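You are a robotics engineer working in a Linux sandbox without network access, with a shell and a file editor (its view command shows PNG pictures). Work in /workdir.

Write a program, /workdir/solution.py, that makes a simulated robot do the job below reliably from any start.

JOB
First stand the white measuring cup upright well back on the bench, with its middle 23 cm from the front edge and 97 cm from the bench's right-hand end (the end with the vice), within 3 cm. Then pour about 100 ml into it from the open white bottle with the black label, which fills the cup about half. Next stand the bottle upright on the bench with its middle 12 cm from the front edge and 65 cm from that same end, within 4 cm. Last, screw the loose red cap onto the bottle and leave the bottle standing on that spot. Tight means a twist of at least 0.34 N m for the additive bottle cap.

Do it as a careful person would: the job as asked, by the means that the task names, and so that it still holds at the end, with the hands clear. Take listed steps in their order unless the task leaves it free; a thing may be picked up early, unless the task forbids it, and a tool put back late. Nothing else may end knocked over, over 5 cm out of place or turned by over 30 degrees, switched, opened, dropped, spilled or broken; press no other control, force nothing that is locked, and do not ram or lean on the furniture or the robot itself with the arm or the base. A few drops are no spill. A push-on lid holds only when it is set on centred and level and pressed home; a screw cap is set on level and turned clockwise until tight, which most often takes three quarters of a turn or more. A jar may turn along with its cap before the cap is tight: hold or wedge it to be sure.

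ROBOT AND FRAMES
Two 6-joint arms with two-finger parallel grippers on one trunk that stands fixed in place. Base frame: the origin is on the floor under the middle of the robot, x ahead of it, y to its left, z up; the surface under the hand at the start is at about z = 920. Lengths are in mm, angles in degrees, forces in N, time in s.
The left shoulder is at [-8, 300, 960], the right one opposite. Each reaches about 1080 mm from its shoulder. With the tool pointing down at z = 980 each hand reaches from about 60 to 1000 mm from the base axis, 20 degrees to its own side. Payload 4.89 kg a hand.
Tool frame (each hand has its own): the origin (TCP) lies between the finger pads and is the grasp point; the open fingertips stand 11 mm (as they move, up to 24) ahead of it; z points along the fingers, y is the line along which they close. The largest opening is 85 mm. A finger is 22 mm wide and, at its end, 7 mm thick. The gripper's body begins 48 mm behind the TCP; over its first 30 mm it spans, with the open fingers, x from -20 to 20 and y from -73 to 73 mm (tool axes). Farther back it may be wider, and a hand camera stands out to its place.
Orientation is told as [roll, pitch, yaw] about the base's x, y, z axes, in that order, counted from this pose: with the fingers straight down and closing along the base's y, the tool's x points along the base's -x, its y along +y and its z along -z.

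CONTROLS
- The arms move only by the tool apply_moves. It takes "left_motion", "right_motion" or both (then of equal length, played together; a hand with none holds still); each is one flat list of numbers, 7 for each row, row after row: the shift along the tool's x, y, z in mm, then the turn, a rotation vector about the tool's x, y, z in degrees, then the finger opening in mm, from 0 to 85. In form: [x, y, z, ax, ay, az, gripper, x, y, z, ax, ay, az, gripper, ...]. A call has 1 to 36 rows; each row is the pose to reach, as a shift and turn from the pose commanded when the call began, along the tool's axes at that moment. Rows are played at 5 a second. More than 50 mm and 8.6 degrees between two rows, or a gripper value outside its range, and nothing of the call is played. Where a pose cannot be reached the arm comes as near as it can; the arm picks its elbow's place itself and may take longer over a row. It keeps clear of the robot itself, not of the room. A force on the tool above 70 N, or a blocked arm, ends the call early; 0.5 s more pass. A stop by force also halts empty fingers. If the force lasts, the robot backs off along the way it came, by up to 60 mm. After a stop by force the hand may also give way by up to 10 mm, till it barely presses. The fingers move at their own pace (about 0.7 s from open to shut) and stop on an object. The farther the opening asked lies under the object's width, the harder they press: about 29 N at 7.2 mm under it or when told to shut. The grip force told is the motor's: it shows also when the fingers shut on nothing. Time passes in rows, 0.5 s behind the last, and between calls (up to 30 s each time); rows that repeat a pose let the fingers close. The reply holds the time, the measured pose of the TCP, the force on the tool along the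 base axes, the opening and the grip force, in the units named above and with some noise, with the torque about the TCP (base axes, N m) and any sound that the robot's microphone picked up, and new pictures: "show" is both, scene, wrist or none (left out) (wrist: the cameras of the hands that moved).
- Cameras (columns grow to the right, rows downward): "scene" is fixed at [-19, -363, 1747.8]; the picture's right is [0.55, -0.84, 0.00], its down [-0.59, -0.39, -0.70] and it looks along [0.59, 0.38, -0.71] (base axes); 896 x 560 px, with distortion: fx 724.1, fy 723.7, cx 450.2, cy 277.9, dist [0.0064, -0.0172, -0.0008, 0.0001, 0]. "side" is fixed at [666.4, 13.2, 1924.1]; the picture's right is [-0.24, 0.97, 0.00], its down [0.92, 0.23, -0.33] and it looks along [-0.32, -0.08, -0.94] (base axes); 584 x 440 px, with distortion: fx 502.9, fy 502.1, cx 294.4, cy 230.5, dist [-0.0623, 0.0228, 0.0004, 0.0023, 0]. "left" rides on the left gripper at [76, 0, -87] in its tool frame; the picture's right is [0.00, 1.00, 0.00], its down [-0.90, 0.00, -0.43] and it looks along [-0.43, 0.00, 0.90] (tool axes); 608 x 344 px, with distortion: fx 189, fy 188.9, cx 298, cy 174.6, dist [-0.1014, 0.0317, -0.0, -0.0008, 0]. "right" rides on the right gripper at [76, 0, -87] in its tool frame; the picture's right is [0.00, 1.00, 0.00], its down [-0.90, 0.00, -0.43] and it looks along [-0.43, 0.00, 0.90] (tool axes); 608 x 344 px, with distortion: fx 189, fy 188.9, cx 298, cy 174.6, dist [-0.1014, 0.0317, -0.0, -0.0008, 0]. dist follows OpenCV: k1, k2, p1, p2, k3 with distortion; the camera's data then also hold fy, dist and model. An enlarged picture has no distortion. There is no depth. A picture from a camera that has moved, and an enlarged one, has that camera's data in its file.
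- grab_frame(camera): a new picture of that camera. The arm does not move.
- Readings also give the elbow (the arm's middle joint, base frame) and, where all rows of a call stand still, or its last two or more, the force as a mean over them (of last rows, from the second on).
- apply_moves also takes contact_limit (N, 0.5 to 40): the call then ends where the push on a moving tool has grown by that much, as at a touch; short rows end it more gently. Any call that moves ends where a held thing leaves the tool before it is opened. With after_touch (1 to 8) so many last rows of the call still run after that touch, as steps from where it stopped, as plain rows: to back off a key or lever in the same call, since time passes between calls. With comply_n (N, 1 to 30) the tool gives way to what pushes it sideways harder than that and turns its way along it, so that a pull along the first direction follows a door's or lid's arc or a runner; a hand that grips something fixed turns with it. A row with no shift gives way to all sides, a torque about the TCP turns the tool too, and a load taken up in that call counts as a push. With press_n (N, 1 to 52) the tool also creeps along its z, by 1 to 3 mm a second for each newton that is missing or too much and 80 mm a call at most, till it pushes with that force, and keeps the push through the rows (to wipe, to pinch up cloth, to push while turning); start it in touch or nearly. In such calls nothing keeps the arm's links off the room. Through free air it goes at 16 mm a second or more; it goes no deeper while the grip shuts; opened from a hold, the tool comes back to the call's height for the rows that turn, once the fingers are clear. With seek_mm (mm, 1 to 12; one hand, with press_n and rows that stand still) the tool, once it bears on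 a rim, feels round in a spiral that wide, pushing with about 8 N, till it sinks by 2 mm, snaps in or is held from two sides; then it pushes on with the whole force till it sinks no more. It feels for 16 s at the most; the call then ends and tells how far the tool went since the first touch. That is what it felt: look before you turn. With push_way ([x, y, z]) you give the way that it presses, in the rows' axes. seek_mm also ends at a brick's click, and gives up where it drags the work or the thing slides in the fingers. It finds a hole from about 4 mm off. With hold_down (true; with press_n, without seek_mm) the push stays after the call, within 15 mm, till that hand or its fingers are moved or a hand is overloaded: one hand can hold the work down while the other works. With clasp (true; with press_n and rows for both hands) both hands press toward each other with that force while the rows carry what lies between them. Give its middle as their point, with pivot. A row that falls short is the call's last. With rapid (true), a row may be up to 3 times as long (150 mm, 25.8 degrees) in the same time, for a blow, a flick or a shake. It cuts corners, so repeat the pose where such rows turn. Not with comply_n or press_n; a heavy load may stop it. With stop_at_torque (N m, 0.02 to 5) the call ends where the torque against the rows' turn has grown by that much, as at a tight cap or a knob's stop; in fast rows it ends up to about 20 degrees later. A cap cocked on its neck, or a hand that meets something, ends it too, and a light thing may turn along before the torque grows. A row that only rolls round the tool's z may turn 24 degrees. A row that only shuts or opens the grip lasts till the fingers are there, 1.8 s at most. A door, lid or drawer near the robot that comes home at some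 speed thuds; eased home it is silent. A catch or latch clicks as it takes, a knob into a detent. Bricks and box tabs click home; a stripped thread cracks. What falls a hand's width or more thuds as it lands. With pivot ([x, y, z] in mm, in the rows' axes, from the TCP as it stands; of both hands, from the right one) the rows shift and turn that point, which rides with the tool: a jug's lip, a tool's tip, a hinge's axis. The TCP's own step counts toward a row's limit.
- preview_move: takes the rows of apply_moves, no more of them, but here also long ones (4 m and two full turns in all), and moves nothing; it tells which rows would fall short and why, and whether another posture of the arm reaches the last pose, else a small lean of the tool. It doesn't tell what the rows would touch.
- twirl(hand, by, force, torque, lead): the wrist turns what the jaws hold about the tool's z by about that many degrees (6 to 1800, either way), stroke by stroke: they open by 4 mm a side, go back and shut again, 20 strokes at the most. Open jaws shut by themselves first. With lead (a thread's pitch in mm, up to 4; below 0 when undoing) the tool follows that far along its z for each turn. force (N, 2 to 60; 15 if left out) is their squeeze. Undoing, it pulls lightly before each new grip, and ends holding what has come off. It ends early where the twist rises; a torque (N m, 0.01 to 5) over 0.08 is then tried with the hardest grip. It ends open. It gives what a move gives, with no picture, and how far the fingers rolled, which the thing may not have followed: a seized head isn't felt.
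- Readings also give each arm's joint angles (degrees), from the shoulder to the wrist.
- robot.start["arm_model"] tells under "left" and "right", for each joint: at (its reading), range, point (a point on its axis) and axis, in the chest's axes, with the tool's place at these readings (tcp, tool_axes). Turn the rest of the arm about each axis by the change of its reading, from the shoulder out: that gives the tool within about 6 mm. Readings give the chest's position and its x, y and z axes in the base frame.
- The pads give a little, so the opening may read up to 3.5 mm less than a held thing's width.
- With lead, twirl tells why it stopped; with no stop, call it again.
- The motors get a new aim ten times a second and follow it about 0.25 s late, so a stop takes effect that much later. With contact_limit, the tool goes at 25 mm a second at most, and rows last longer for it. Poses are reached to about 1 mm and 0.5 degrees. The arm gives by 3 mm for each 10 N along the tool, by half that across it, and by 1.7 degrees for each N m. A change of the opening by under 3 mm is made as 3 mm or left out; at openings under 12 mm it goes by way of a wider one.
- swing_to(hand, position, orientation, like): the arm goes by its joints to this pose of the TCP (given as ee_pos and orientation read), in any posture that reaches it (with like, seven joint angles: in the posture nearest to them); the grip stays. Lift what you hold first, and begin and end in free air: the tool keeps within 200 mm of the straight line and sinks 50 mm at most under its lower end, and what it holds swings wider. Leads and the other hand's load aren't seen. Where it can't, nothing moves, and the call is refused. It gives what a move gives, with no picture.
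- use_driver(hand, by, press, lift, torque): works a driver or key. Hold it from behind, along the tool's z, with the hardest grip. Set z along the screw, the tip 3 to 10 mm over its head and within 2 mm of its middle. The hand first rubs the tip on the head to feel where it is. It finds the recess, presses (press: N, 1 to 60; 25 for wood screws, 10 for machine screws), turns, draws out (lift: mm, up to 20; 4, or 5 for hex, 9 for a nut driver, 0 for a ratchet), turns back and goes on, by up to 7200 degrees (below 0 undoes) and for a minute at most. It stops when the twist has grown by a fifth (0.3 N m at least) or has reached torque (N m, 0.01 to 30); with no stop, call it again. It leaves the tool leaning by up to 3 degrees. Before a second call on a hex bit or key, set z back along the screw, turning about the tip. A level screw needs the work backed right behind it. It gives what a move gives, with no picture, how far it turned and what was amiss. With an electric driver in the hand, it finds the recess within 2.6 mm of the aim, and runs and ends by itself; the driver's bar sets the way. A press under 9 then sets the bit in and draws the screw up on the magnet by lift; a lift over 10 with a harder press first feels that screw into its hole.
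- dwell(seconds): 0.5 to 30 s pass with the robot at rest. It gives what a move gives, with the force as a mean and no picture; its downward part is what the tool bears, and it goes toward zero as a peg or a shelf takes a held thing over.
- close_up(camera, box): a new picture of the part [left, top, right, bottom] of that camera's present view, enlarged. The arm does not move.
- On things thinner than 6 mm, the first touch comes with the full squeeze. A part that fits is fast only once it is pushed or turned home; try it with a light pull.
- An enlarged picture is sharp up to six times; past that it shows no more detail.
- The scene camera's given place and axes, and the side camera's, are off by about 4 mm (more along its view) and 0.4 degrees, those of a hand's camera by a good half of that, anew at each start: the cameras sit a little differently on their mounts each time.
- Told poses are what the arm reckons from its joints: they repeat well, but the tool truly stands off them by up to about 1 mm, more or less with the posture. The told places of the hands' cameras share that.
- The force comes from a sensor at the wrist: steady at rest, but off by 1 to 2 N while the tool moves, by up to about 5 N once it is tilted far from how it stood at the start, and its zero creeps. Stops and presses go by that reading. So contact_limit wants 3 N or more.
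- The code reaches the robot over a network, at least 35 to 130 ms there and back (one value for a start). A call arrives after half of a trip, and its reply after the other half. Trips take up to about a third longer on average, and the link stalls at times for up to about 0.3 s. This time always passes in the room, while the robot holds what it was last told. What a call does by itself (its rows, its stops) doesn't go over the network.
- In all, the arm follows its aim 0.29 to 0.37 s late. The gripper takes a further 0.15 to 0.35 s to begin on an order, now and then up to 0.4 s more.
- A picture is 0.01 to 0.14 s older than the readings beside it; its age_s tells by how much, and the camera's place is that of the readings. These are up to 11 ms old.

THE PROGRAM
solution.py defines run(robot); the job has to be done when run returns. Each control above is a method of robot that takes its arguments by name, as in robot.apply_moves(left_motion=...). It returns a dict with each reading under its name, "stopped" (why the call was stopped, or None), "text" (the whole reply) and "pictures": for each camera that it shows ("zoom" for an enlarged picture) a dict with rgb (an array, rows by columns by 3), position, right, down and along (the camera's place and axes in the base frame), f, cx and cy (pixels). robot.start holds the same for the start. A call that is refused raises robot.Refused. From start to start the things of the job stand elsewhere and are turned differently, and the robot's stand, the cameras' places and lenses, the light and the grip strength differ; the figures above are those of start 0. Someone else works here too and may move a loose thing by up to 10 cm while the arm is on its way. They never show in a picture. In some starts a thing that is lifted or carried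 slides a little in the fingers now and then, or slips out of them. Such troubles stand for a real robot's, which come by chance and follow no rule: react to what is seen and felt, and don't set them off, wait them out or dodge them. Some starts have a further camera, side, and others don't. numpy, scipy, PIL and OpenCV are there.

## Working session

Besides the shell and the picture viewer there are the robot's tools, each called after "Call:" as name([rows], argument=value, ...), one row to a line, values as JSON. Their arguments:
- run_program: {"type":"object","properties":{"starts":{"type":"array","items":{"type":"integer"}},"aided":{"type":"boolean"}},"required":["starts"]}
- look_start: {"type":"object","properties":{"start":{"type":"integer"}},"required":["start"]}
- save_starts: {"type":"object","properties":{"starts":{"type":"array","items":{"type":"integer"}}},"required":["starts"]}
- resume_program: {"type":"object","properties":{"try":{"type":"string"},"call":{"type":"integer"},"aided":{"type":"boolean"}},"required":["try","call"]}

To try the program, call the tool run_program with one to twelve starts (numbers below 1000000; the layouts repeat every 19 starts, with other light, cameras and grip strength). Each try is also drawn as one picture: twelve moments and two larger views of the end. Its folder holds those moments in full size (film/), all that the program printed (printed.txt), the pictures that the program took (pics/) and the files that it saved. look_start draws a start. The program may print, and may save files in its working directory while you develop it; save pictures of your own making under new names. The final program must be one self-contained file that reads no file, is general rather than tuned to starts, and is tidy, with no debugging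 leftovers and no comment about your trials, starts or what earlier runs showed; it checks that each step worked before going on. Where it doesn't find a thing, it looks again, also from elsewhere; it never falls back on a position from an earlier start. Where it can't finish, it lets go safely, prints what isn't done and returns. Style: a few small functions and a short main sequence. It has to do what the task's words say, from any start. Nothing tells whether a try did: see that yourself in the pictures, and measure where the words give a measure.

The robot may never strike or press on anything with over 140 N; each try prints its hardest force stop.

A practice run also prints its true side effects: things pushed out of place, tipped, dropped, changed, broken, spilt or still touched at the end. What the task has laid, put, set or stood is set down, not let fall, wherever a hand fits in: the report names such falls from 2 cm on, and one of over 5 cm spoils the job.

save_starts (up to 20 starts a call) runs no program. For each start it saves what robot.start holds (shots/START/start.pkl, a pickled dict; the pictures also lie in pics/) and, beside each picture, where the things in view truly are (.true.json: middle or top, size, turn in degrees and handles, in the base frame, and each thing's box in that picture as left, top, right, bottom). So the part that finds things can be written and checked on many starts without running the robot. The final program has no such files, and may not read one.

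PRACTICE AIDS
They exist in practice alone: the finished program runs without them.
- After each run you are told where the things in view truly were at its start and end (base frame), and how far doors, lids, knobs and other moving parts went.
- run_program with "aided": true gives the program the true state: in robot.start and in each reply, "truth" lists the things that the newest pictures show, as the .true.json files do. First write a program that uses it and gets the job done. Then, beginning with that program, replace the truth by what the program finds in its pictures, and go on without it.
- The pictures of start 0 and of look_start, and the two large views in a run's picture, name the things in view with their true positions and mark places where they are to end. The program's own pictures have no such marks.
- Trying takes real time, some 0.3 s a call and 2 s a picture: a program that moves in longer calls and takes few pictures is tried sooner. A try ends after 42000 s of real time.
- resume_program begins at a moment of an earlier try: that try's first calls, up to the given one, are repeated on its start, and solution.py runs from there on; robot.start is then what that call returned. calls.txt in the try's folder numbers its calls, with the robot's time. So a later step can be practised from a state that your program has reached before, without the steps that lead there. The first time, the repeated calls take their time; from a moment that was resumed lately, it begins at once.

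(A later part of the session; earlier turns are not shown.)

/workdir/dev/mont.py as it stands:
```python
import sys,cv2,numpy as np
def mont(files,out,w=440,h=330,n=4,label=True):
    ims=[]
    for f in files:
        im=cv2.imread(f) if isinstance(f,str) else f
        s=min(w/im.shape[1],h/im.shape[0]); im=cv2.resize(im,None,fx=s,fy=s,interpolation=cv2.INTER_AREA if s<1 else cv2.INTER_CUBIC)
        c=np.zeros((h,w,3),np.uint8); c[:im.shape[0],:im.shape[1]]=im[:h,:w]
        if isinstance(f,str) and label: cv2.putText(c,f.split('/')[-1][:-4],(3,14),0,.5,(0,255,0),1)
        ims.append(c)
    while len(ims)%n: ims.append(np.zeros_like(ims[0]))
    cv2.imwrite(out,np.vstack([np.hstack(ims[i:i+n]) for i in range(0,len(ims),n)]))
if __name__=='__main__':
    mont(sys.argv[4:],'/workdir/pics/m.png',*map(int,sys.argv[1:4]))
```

Call:
run_program(starts=[40,41,42,43,44,45,46,47], aided=true)

```text
start 40: the program ran to its end; ended at 154 s after 103 calls; force stops 0; side effects: additive bottle is still touched; additive bottle/cap is still touched; picture: runs/010_start40/film.png
truly, at the start (base frame, mm): measuring cup middle [520.0, 210.0, 960.0], turned 99.0 degrees; long workbench top [830.0, 450.0, 920.0], turned 180.0 degrees; additive bottle middle [529.0, -128.0, 1020.0], turned -79.0 degrees; additive bottle cap middle [520.0, -300.0, 929.0], turned 180.0 degrees; bench vice screw handle middle [708.0, -314.0, 1001.0], turned to 840.0 degrees (shut 0.0, open 4800.0); paint tin middle [700.0, 300.0, 975.0], turned -90.0 degrees; spark plug middle [683.0, 142.0, 930.0], turned -100.0 degrees; socket middle [694.0, 230.0, 938.0], turned -88.0 degrees; carburettor middle [700.0, 40.0, 949.0], turned -90.0 degrees
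truly, at the end (base frame, mm): measuring cup middle [608.0, 195.0, 960.0], turned 100.0 degrees; long workbench top [830.0, 450.0, 920.0], turned 180.0 degrees; additive bottle middle [496.0, -124.0, 1021.0], turned -89.0 degrees; additive bottle cap middle [496.0, -124.0, 1131.0], turned 51.0 degrees; carburettor middle [700.0, 40.0, 949.0], turned -90.0 degrees; bench vice screw handle middle [708.0, -314.0, 1001.0], turned to 840.0 degrees (shut 0.0, open 4800.0); piece of chain middle [760.0, -200.0, 925.0], turned -95.0 degrees; spark plug middle [683.0, 142.0, 930.0], turned -100.0 degrees; ratchet middle [826.0, -62.0, 934.0], turned -93.0 degrees; bench vice jaw middle [785.0, -320.0, 999.0], slid to 14.0 (shut 0.0, open 80.0); sooty spark plug middle [783.0, 141.0, 930.0], turned -85.0 degrees; bolt middle [875.0, -2.0, 945.0], turned -90.0 degrees; socket middle [694.0, 230.0, 938.0], turned -88.0 degrees; nut middle [876.0, 43.0, 925.0], turned -90.0 degrees
truly, parts that move: bench vice screw handle turns from 0 (shut) to 4800 (open) degrees: 840 at the start, 840 to 840 on the way, 840 at the end; bench vice jaw slides from 0 (shut) to 80 (open) mm: 14 at the start, 14 to 14 on the way, 14 at the end; chain splitter lever turns from 0 (shut) to 70 (open) degrees: -0 at the start, -0 to -0 on the way, -0 at the end; chain splitter ram slides from 0 (shut) to 28 (open) mm: -0 at the start, -0 to -0 on the way, -0 at the end; socket case lid turns from 0 (shut) to 115 (open) degrees: -0 at the start, -0 to -0 on the way, -0 at the end; spark test button slides from 0 (shut) to 5 (open) mm: -0 at the start, -0 to -0 on the way, -0 at the end
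on 0 0 off [  2.  -1. 113.] tilt 1 0 z 1147.6 None row's line, as far along as the tool got
twirl off [  0.  -1. 110.] tilt 0 0 z 1146.7 438.0 t the wrist rose to the torque asked for
pull off [  0.   0. 110.] tilt 0 0 z 1147.9 None row's line, as far along as the tool got
 sim 154.0 wall 276

start 41: the program ran to its end; ended at 188 s after 128 calls; force stops 0; side effects: additive bottle is still touched; additive bottle/cap is still touched; picture: runs/010_start41/film.png
truly, at the start (base frame, mm): measuring cup middle [553.0, -225.0, 960.0], turned 78.0 degrees; long workbench top [830.0, 450.0, 920.0], turned 180.0 degrees; additive bottle middle [741.0, -47.0, 1020.0], turned 89.0 degrees; additive bottle cap middle [520.0, -300.0, 929.0], turned 180.0 degrees; bench vice screw handle middle [708.0, -314.0, 1001.0], turned to 840.0 degrees (shut 0.0, open 4800.0); carburettor middle [700.0, 40.0, 949.0], turned -90.0 degrees
truly, at the end (base frame, mm): measuring cup middle [610.0, 199.0, 960.0], turned 75.0 degrees; long workbench top [830.0, 450.0, 920.0], turned 180.0 degrees; additive bottle middle [500.0, -125.0, 1020.0], turned 89.0 degrees; additive bottle cap middle [505.0, -124.0, 1137.0], turned 0.0 degrees; carburettor middle [700.0, 40.0, 949.0], turned -90.0 degrees; bench vice screw handle middle [708.0, -314.0, 1001.0], turned to 840.0 degrees (shut 0.0, open 4800.0); piece of chain middle [760.0, -200.0, 925.0], turned -95.0 degrees; ratchet middle [826.0, -62.0, 934.0], turned -93.0 degrees; bench vice jaw middle [785.0, -320.0, 999.0], slid to 14.0 (shut 0.0, open 80.0); spark plug middle [683.0, 142.0, 930.0], turned -100.0 degrees; bolt middle [875.0, -2.0, 945.0], turned -90.0 degrees; sooty spark plug middle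 [783.0, 141.0, 930.0], turned -85.0 degrees; socket middle [694.0, 230.0, 938.0], turned -88.0 degrees; nut middle [876.0, 43.0, 925.0], turned -90.0 degrees
truly, parts that move: bench vice screw handle turns from 0 (shut) to 4800 (open) degrees: 840 at the start, 840 to 840 on the way, 840 at the end; bench vice jaw slides from 0 (shut) to 80 (open) mm: 14 at the start, 14 to 14 on the way, 14 at the end; chain splitter ram slides from 0 (shut) to 28 (open) mm: -0 at the start, -0 to -0 on the way, -0 at the end; chain splitter lever turns from 0 (shut) to 70 (open) degrees: -0 at the start, -0 to -0 on the way, -0 at the end; socket case lid turns from 0 (shut) to 115 (open) degrees: -0 at the start, -0 to -0 on the way, -0 at the end; spark test button slides from 0 (shut) to 5 (open) mm: -0 at the start, -0 to -0 on the way, -0 at the end
on 2 0 off [  4.   0. 109.] tilt 0 0 z 1143.5 None row's line, as far along as the tool got
twirl off [  5.   0. 109.] tilt 0 0 z 1143.8 540.0 
pull off [  5.   1. 117.] tilt 0 0 z 1151.9 None 
 sim 188.1 wall 348

start 42: the program ran to its end; ended at 160 s after 107 calls; force stops 0; side effects: additive bottle is still touched; additive bottle/cap is still touched; picture: runs/010_start42/film.png
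truly, at the start (base frame, mm): measuring cup middle [673.0, -51.0, 960.0], turned 9.0 degrees; long workbench top [830.0, 450.0, 920.0], turned 180.0 degrees; additive bottle middle [568.0, -224.0, 1020.0], turned -107.0 degrees; additive bottle cap middle [520.0, -300.0, 929.0], turned 180.0 degrees; bench vice screw handle middle [708.0, -314.0, 1001.0], turned to 840.0 degrees (shut 0.0, open 4800.0); bench vice jaw middle [785.0, -320.0, 999.0], slid to 14.0 (shut 0.0, open 80.0); carburettor middle [700.0, 40.0, 949.0], turned -90.0 degrees; spark plug middle [683.0, 142.0, 930.0], turned -100.0 degrees; socket case lid middle [538.0, -610.0, 956.0], turned to -0.0 degrees (shut 0.0, open 115.0); piece of chain middle [760.0, -200.0, 925.0], turned -95.0 degrees
truly, at the end (base frame, mm): measuring cup middle [608.0, 200.0, 960.0], turned 11.0 degrees; long workbench top [830.0, 450.0, 920.0], turned 180.0 degrees; additive bottle middle [507.0, -120.0, 1021.0], turned -105.0 degrees; additive bottle cap middle [508.0, -121.0, 1130.0], turned 138.0 degrees; carburettor middle [700.0, 40.0, 949.0], turned -90.0 degrees; bench vice screw handle middle [708.0, -314.0, 1001.0], turned to 840.0 degrees (shut 0.0, open 4800.0); piece of chain middle [760.0, -200.0, 925.0], turned -95.0 degrees; spark plug middle [683.0, 142.0, 930.0], turned -100.0 degrees; ratchet middle [826.0, -62.0, 934.0], turned -93.0 degrees; bench vice jaw middle [785.0, -320.0, 999.0], slid to 14.0 (shut 0.0, open 80.0); sooty spark plug middle [783.0, 141.0, 930.0], turned -85.0 degrees; bolt middle [875.0, -2.0, 945.0], turned -90.0 degrees; socket middle [694.0, 230.0, 938.0], turned -88.0 degrees; nut middle [876.0, 43.0, 925.0], turned -90.0 degrees; chain splitter ram middle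 [950.0, -150.0, 1087.0], slid to -0.0 (shut 0.0, open 28.0)
truly, parts that move: bench vice screw handle turns from 0 (shut) to 4800 (open) degrees: 840 at the start, 840 to 840 on the way, 840 at the end; bench vice jaw slides from 0 (shut) to 80 (open) mm: 14 at the start, 14 to 14 on the way, 14 at the end; socket case lid turns from 0 (shut) to 115 (open) degrees: -0 at the start, -0 to -0 on the way, -0 at the end; chain splitter lever turns from 0 (shut) to 70 (open) degrees: -0 at the start, -0 to -0 on the way, -0 at the end; chain splitter ram slides from 0 (shut) to 28 (open) mm: -0 at the start, -0 to -0 on the way, -0 at the end; spark test button slides from 0 (shut) to 5 (open) mm: -0 at the start, -0 to -0 on the way, -0 at the end
on 3.5 0 off [  4.   0. 109.] tilt 0 0 z 1144.2 None row's line, as far along as the tool got
twirl off [  0.   0. 110.] tilt 0 0 z 1144.7 384.0 t the wrist rose to the torque asked for
pull off [  1.  -1. 109.] tilt 0 0 z 1145.1 None row's line, as far along as the tool got
 sim 159.9 wall 285

start 43: the program ran to its end; ended at 168 s after 112 calls; force stops 0; side effects: additive bottle is still touched; additive bottle/cap is still touched; picture: runs/010_start43/film.png
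truly, at the start (base frame, mm): measuring cup middle [611.0, 115.0, 960.0], turned 177.0 degrees; additive bottle middle [577.0, -229.0, 1020.0], turned -5.0 degrees; additive bottle cap middle [520.0, -300.0, 929.0], turned 180.0 degrees; bench vice screw handle middle [708.0, -314.0, 1001.0], turned to 840.0 degrees (shut 0.0, open 4800.0); bench vice jaw middle [785.0, -320.0, 999.0], slid to 14.0 (shut 0.0, open 80.0); piece of chain middle [760.0, -200.0, 925.0], turned -95.0 degrees; socket case lid middle [538.0, -610.0, 956.0], turned to -0.0 degrees (shut 0.0, open 115.0); carburettor middle [700.0, 40.0, 949.0], turned -90.0 degrees
truly, at the end (base frame, mm): measuring cup middle [606.0, 204.0, 960.0], turned 175.0 degrees; additive bottle middle [494.0, -117.0, 1020.0], turned 16.0 degrees; additive bottle cap middle [502.0, -115.0, 1137.0], turned -1.0 degrees; carburettor middle [700.0, 40.0, 949.0], turned -90.0 degrees; bench vice screw handle middle [708.0, -314.0, 1001.0], turned to 840.0 degrees (shut 0.0, open 4800.0); piece of chain middle [760.0, -200.0, 925.0], turned -95.0 degrees; spark plug middle [683.0, 142.0, 930.0], turned -100.0 degrees; ratchet middle [826.0, -62.0, 934.0], turned -93.0 degrees; bench vice jaw middle [785.0, -320.0, 999.0], slid to 14.0 (shut 0.0, open 80.0); sooty spark plug middle [783.0, 141.0, 930.0], turned -85.0 degrees; bolt middle [875.0, -2.0, 945.0], turned -90.0 degrees; socket middle [694.0, 230.0, 938.0], turned -88.0 degrees; nut middle [876.0, 43.0, 925.0], turned -90.0 degrees
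truly, parts that move: bench vice screw handle turns from 0 (shut) to 4800 (open) degrees: 840 at the start, 840 to 840 on the way, 840 at the end; bench vice jaw slides from 0 (shut) to 80 (open) mm: 14 at the start, 14 to 14 on the way, 14 at the end; socket case lid turns from 0 (shut) to 115 (open) degrees: -0 at the start, -0 to -0 on the way, -0 at the end; chain splitter lever turns from 0 (shut) to 70 (open) degrees: -0 at the start, -0 to -0 on the way, -0 at the end; chain splitter ram slides from 0 (shut) to 28 (open) mm: -0 at the start, -0 to -0 on the way, -0 at the end; spark test button slides from 0 (shut) to 5 (open) mm: -0 at the start, -0 to -0 on the way, -0 at the end
on 5 0 off [  6.   1. 109.] tilt 0 0 z 1147.9 None 
twirl off [  8.   2. 109.] tilt 0 0 z 1148.0 540.0 
pull off [  8.   2. 117.] tilt 0 0 z 1155.9 None 
 sim 167.4 wall 300

start 44: the program ran to its end; ended at 163 s after 105 calls; force stops 0; side effects: additive bottle is still touched; additive bottle/cap is still touched; picture: runs/010_start44/film.png
truly, at the start (base frame, mm): measuring cup middle [520.0, 135.0, 960.0], turned 7.0 degrees; long workbench top [830.0, 450.0, 920.0], turned -180.0 degrees; additive bottle middle [537.0, -148.0, 1020.0], turned 118.0 degrees; additive bottle cap middle [520.0, -300.0, 929.0], turned 180.0 degrees
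truly, at the end (base frame, mm): measuring cup middle [608.0, 200.0, 960.0], turned 8.0 degrees; long workbench top [830.0, 450.0, 920.0], turned -180.0 degrees; additive bottle middle [495.0, -121.0, 1020.0], turned 118.0 degrees; additive bottle cap middle [498.0, -122.0, 1137.0], turned 0.0 degrees; carburettor middle [700.0, 40.0, 949.0], turned -90.0 degrees; bench vice screw handle middle [708.0, -314.0, 1001.0], turned to 840.0 degrees (shut 0.0, open 4800.0); piece of chain middle [760.0, -200.0, 925.0], turned -95.0 degrees; spark plug middle [683.0, 142.0, 930.0], turned -100.0 degrees; ratchet middle [826.0, -62.0, 934.0], turned -93.0 degrees; bench vice jaw middle [785.0, -320.0, 999.0], slid to 14.0 (shut 0.0, open 80.0); sooty spark plug middle [783.0, 142.0, 930.0], turned -85.0 degrees; bolt middle [875.0, -1.0, 945.0], turned -90.0 degrees; socket middle [694.0, 230.0, 938.0], turned -88.0 degrees; nut middle [876.0, 44.0, 925.0], turned -90.0 degrees
truly, parts that move: bench vice screw handle turns from 0 (shut) to 4800 (open) degrees: 840 at the start, 840 to 840 on the way, 840 at the end; bench vice jaw slides from 0 (shut) to 80 (open) mm: 14 at the start, 14 to 14 on the way, 14 at the end; chain splitter lever turns from 0 (shut) to 70 (open) degrees: -0 at the start, -0 to -0 on the way, -0 at the end; chain splitter ram slides from 0 (shut) to 28 (open) mm: -0 at the start, -0 to -0 on the way, -0 at the end; socket case lid turns from 0 (shut) to 115 (open) degrees: -0 at the start, -0 to -0 on the way, -0 at the end; spark test button slides from 0 (shut) to 5 (open) mm: -0 at the start, -0 to -0 on the way, -0 at the end
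on 7 0 off [  7.   0. 109.] tilt 0 0 z 1143.2 None 
twirl off [  3.  -1. 109.] tilt 0 0 z 1143.6 540.0 
pull off [  3.  -1. 117.] tilt 0 0 z 1151.0 None 
 sim 162.5 wall 298

start 45: the program ran to its end; ended at 171 s after 112 calls; force stops 0; side effects: additive bottle is still touched; additive bottle/cap is still touched; picture: runs/010_start45/film.png
truly, at the start (base frame, mm): measuring cup middle [586.0, -16.0, 960.0], turned -7.0 degrees; long workbench top [830.0, 450.0, 920.0], turned -180.0 degrees; additive bottle middle [574.0, -204.0, 1020.0], turned -46.0 degrees; additive bottle cap middle [520.0, -300.0, 929.0], turned 180.0 degrees; bench vice screw handle middle [708.0, -314.0, 1001.0], turned to 840.0 degrees (shut 0.0, open 4800.0); socket case lid middle [538.0, -610.0, 956.0], turned to -0.0 degrees (shut 0.0, open 115.0); bench vice jaw middle [785.0, -320.0, 999.0], slid to 14.0 (shut 0.0, open 80.0); socket case middle [540.0, -610.0, 931.0], turned -90.0 degrees
truly, at the end (base frame, mm): measuring cup middle [609.0, 202.0, 960.0], turned -8.0 degrees; long workbench top [830.0, 450.0, 920.0], turned -180.0 degrees; additive bottle middle [502.0, -115.0, 1020.0], turned -46.0 degrees; additive bottle cap middle [509.0, -115.0, 1137.0], turned 0.0 degrees; carburettor middle [700.0, 40.0, 949.0], turned -90.0 degrees; bench vice screw handle middle [708.0, -314.0, 1001.0], turned to 840.0 degrees (shut 0.0, open 4800.0); piece of chain middle [760.0, -200.0, 925.0], turned -95.0 degrees; spark plug middle [683.0, 142.0, 930.0], turned -100.0 degrees; ratchet middle [826.0, -62.0, 934.0], turned -93.0 degrees; bench vice jaw middle [785.0, -320.0, 999.0], slid to 14.0 (shut 0.0, open 80.0); sooty spark plug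 middle [783.0, 142.0, 930.0], turned -85.0 degrees; bolt middle [875.0, -1.0, 945.0], turned -90.0 degrees; socket middle [694.0, 230.0, 938.0], turned -88.0 degrees; nut middle [876.0, 44.0, 925.0], turned -90.0 degrees; chain splitter ram middle [950.0, -150.0, 1087.0], slid to -0.0 (shut 0.0, open 28.0)
truly, parts that move: bench vice screw handle turns from 0 (shut) to 4800 (open) degrees: 840 at the start, 840 to 840 on the way, 840 at the end; socket case lid turns from 0 (shut) to 115 (open) degrees: -0 at the start, -0 to -0 on the way, -0 at the end; bench vice jaw slides from 0 (shut) to 80 (open) mm: 14 at the start, 14 to 14 on the way, 14 at the end; chain splitter lever turns from 0 (shut) to 70 (open) degrees: -0 at the start, -0 to -0 on the way, -0 at the end; chain splitter ram slides from 0 (shut) to 28 (open) mm: -0 at the start, -0 to -0 on the way, -0 at the end; spark test button slides from 0 (shut) to 5 (open) mm: -0 at the start, -0 to -0 on the way, -0 at the end
on 10 0 off [ 10.   0. 109.] tilt 0 0 z 1144.2 None row's line, as far along as the tool got
twirl off [  7.   0. 109.] tilt 0 0 z 1144.4 540.0 
pull off [  7.   0. 117.] tilt 0 0 z 1152.1 None 
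 sim 170.9 wall 309

start 46: the program ran to its end; ended at 163 s after 115 calls; force stops 0; side effects: additive bottle is still touched; additive bottle/cap is still touched; picture: runs/010_start46/film.png
truly, at the start (base frame, mm): measuring cup middle [503.0, -129.0, 960.0], turned -102.0 degrees; long workbench top [830.0, 450.0, 920.0], turned 180.0 degrees; additive bottle middle [662.0, -402.0, 1020.0], turned -40.0 degrees; carburettor middle [700.0, 40.0, 949.0], turned -90.0 degrees; spark plug middle [683.0, 142.0, 930.0], turned -100.0 degrees
truly, at the end (base frame, mm): measuring cup middle [606.0, 198.0, 960.0], turned -103.0 degrees; long workbench top [830.0, 450.0, 920.0], turned 180.0 degrees; additive bottle middle [499.0, -118.0, 1021.0], turned -44.0 degrees; additive bottle cap middle [500.0, -118.0, 1131.0], turned 141.0 degrees; carburettor middle [700.0, 40.0, 949.0], turned -90.0 degrees; bench vice screw handle middle [708.0, -314.0, 1001.0], turned to 840.0 degrees (shut 0.0, open 4800.0); piece of chain middle [760.0, -200.0, 925.0], turned -95.0 degrees; spark plug middle [683.0, 142.0, 930.0], turned -100.0 degrees; ratchet middle [826.0, -62.0, 934.0], turned -93.0 degrees; bench vice jaw middle [785.0, -320.0, 999.0], slid to 14.0 (shut 0.0, open 80.0); sooty spark plug middle [783.0, 141.0, 930.0], turned -85.0 degrees; bolt middle [875.0, -2.0, 945.0], turned -90.0 degrees; socket middle [694.0, 230.0, 938.0], turned -88.0 degrees; nut middle [876.0, 43.0, 925.0], turned -90.0 degrees
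truly, parts that move: bench vice screw handle turns from 0 (shut) to 4800 (open) degrees: 840 at the start, 840 to 840 on the way, 840 at the end; bench vice jaw slides from 0 (shut) to 80 (open) mm: 14 at the start, 14 to 14 on the way, 14 at the end; chain splitter lever turns from 0 (shut) to 70 (open) degrees: -0 at the start, -0 to -0 on the way, -0 at the end; chain splitter ram slides from 0 (shut) to 28 (open) mm: -0 at the start, -0 to -0 on the way, -0 at the end; socket case lid turns from 0 (shut) to 115 (open) degrees: -0 at the start, -0 to -0 on the way, -0 at the end; spark test button slides from 0 (shut) to 5 (open) mm: -0 at the start, -0 to -0 on the way, -0 at the end
on 0 6 off [  1.  -1. 114.] tilt 6 1 z 1149.7 None row's line, as far along as the tool got
twirl off [  1.   0. 110.] tilt 1 1 z 1148.8 384.0 t the wrist rose to the torque asked for
pull off [  1.   0. 110.] tilt 1 1 z 1150.0 None row's line, as far along as the tool got
 sim 162.8 wall 296

start 47: the program ran to its end; ended at 157 s after 110 calls; force stops 0; side effects: additive bottle is still touched; additive bottle/cap is still touched; picture: runs/010_start47/film.png
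truly, at the start (base frame, mm): measuring cup middle [551.0, 124.0, 960.0], turned -171.0 degrees; long workbench top [830.0, 450.0, 920.0], turned 180.0 degrees; additive bottle middle [649.0, -185.0, 1020.0], turned 28.0 degrees; additive bottle cap middle [520.0, -300.0, 929.0], turned 180.0 degrees; bench vice screw handle middle [708.0, -314.0, 1001.0], turned to 840.0 degrees (shut 0.0, open 4800.0); bench vice jaw middle [785.0, -320.0, 999.0], slid to 14.0 (shut 0.0, open 80.0); spark plug middle [683.0, 142.0, 930.0], turned -100.0 degrees; carburettor middle [700.0, 40.0, 949.0], turned -90.0 degrees; paint tin middle [700.0, 300.0, 975.0], turned -90.0 degrees; socket middle [694.0, 230.0, 938.0], turned -88.0 degrees; piece of chain middle [760.0, -200.0, 925.0], turned -95.0 degrees; sooty spark plug middle [783.0, 141.0, 930.0], turned -85.0 degrees; socket middle [693.0, 381.0, 937.0], turned -86.0 degrees
truly, at the end (base frame, mm): measuring cup middle [608.0, 202.0, 960.0], turned -171.0 degrees; long workbench top [830.0, 450.0, 920.0], turned 180.0 degrees; additive bottle middle [502.0, -120.0, 1021.0], turned 29.0 degrees; additive bottle cap middle [502.0, -119.0, 1131.0], turned -1.0 degrees; carburettor middle [700.0, 40.0, 949.0], turned -90.0 degrees; bench vice screw handle middle [708.0, -314.0, 1001.0], turned to 840.0 degrees (shut 0.0, open 4800.0); piece of chain middle [760.0, -200.0, 925.0], turned -95.0 degrees; ratchet middle [826.0, -62.0, 934.0], turned -93.0 degrees; spark plug middle [683.0, 142.0, 930.0], turned -100.0 degrees; bench vice jaw middle [785.0, -320.0, 999.0], slid to 14.0 (shut 0.0, open 80.0); bolt middle [875.0, -2.0, 945.0], turned -90.0 degrees; sooty spark plug middle [783.0, 141.0, 930.0], turned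 -85.0 degrees; socket middle [694.0, 230.0, 938.0], turned -88.0 degrees; nut middle [876.0, 43.0, 925.0], turned -90.0 degrees; chain splitter ram middle [950.0, -150.0, 1087.0], slid to -0.0 (shut 0.0, open 28.0)
truly, parts that move: bench vice screw handle turns from 0 (shut) to 4800 (open) degrees: 840 at the start, 840 to 840 on the way, 840 at the end; bench vice jaw slides from 0 (shut) to 80 (open) mm: 14 at the start, 14 to 14 on the way, 14 at the end; chain splitter lever turns from 0 (shut) to 70 (open) degrees: -0 at the start, -0 to -0 on the way, -0 at the end; chain splitter ram slides from 0 (shut) to 28 (open) mm: -0 at the start, -0 to -0 on the way, -0 at the end; socket case lid turns from 0 (shut) to 115 (open) degrees: -0 at the start, -0 to -0 on the way, -0 at the end; spark test button slides from 0 (shut) to 5 (open) mm: -0 at the start, -0 to -0 on the way, -0 at the end
on 0 12 off [  4.   0. 115.] tilt 12 0 z 1149.6 None row's line, as far along as the tool got
twirl off [  0.   0. 110.] tilt 0 0 z 1151.2 540.0 
pull off [  0.   1. 110.] tilt 1 1 z 1152.3 None row's line, as far along as the tool got
 sim 157.2 wall 288
```

```bash
cd /workdir; for s in 40 41 42 43 44 45 46 47; do echo "== $s"; grep "neck\|watch_load cap" runs/010_start$s/out.txt | awk 'NR==2||NR==3||NR==6' | cut -d' ' -f4- | sed 's/tilt.*//' | tr '\n' '|'; echo; grep -v "^\[" runs/010_start$s/out.txt | grep -v "^on \|^twirl\|^pull"; grep "route" runs/010_start$s/out.txt | cut -d' ' -f4- | tr '\n' ' '; echo; done; python3 dev/mont.py 330 187 6 $(for s in 40 41 44; do ls runs/010_start$s/pics/*_zoom.png | awk '{a[NR]=$0} END{print a[3],a[5],a[8],a[9],a[10],a[11]}'; done)
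```

```text
== 40
sight_neck neck [ 496.1 -124.6   -0.5] 0.92 err [-0.9 -0.6 -0.5] |watch_load cap [-1.6 -1.8 -0.1 -0.2] 0.71 err [-2.1  0.2  1.8] |watch_load cap [-0.7 -2.9 -0.2 -0.4] 0.68 err [-2.7  0.3  3. ] |
[[607.0, 196.0]] t0.08 [[497.0, -124.0]] t0.09 
== 41
sight_neck neck [ 503.3 -126.9   -1.1] 0.94 err [ 3.3 -1.9 -1.1] |watch_load cap [-1.3 -1.6 -0.1 -2.2] 0.91 err [ 1.4 -1.8  1.6] |watch_load cap [-0.9 -1.9 -0.1 -2.3] 0.89 err [ 1.2 -1.9  1.5] |
[[512.0, -51.0], [470.0, 127.0]] t0.08 [[610.0, 197.0]] t0.09 [[550.0, -63.0], [500.0, -123.0]] t0.07 
== 42
sight_neck neck [ 506.2 -119.3   -1. ] 0.95 err [-1.8  1.7 -1. ] |watch_load cap [-1.7 -0.2 -0.   0.8] 0.84 err [-2.3  1.8  0.2] |watch_load cap [-0.9 -0.5 -0.2  1. ] 0.76 err [-2.4  1.4  0.4] |
[[579.0, -31.0], [549.0, 149.0], [609.0, 199.0]] t0.12 [[499.0, -121.0]] t0.08 
== 43
sight_neck neck [ 497.8 -118.1   -6.9] 0.79 err [ 2.8 -1.1 -6.9] |watch_load cap [-2.1  6.9 -0.  -1.2] 0.88 err [ 3.  -1.4 -6.9] |watch_load cap [-0.6  9.2  0.  -1.2] 0.86 err [ 1.8 -0.9 -6.1] |
[[609.0, 203.0]] t0.10 [[501.0, -118.0]] t0.08 
== 44
sight_neck neck [ 496.3 -123.7   -5. ] 0.86 err [ 1.3 -2.7 -5. ] |watch_load cap [-1.8  5.  -0.1 -1.9] 0.83 err [ 0.9 -2.8 -5. ] |watch_load cap [-1.3  5.2 -0.1 -1.8] 0.80 err [ 1.  -2.3 -4.6] |
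[[609.0, 200.0]] t0.08 [[500.0, -121.0]] t0.08 
== 45
sight_neck neck [ 502.1 -112.6   -2.1] 0.92 err [ 0.1  2.4 -2.1] |watch_load cap [-1.6  1.4 -0.1  2.2] 0.78 err [-0.1  2.3 -1.4] |watch_load cap [-1.5  1.  -0.1  2. ] 0.69 err [-0.6  2.5 -0.8] |
[[582.0, 182.0], [612.0, 202.0]] t0.09 [[501.0, -118.0]] t0.09 
== 46
sight_neck neck [ 497.2 -118.1   -0.6] 0.96 err [-2.8  0.9 -0.6] |watch_load cap [-1.6 -1.2 -0.1  0.6] 0.85 err [-3.6 -0.1  1.2] |watch_load cap [-1.1 -1.1 -0.1  0.8] 0.80 err [-4.   0.7  1.6] |
[[540.0, 28.0], [577.0, 181.0], [607.0, 201.0]] t0.09 [[527.0, -382.0], [395.0, -358.0], [445.0, -239.0], [496.0, -119.0]] t0.11 
== 47
sight_neck neck [ 506.9 -119.6   -1.1] 0.93 err [ 4.9  1.4 -1.1] |watch_load cap [-0.9 -1.  -0.1  1. ] 0.94 err [2.9 1.4 1.1] |watch_load cap [-0.2 -1.5 -0.   0.9] 0.94 err [2.4 1.6 1.8] |
[[611.0, 199.0]] t0.09 [[503.0, -121.0]] t0.09 
```

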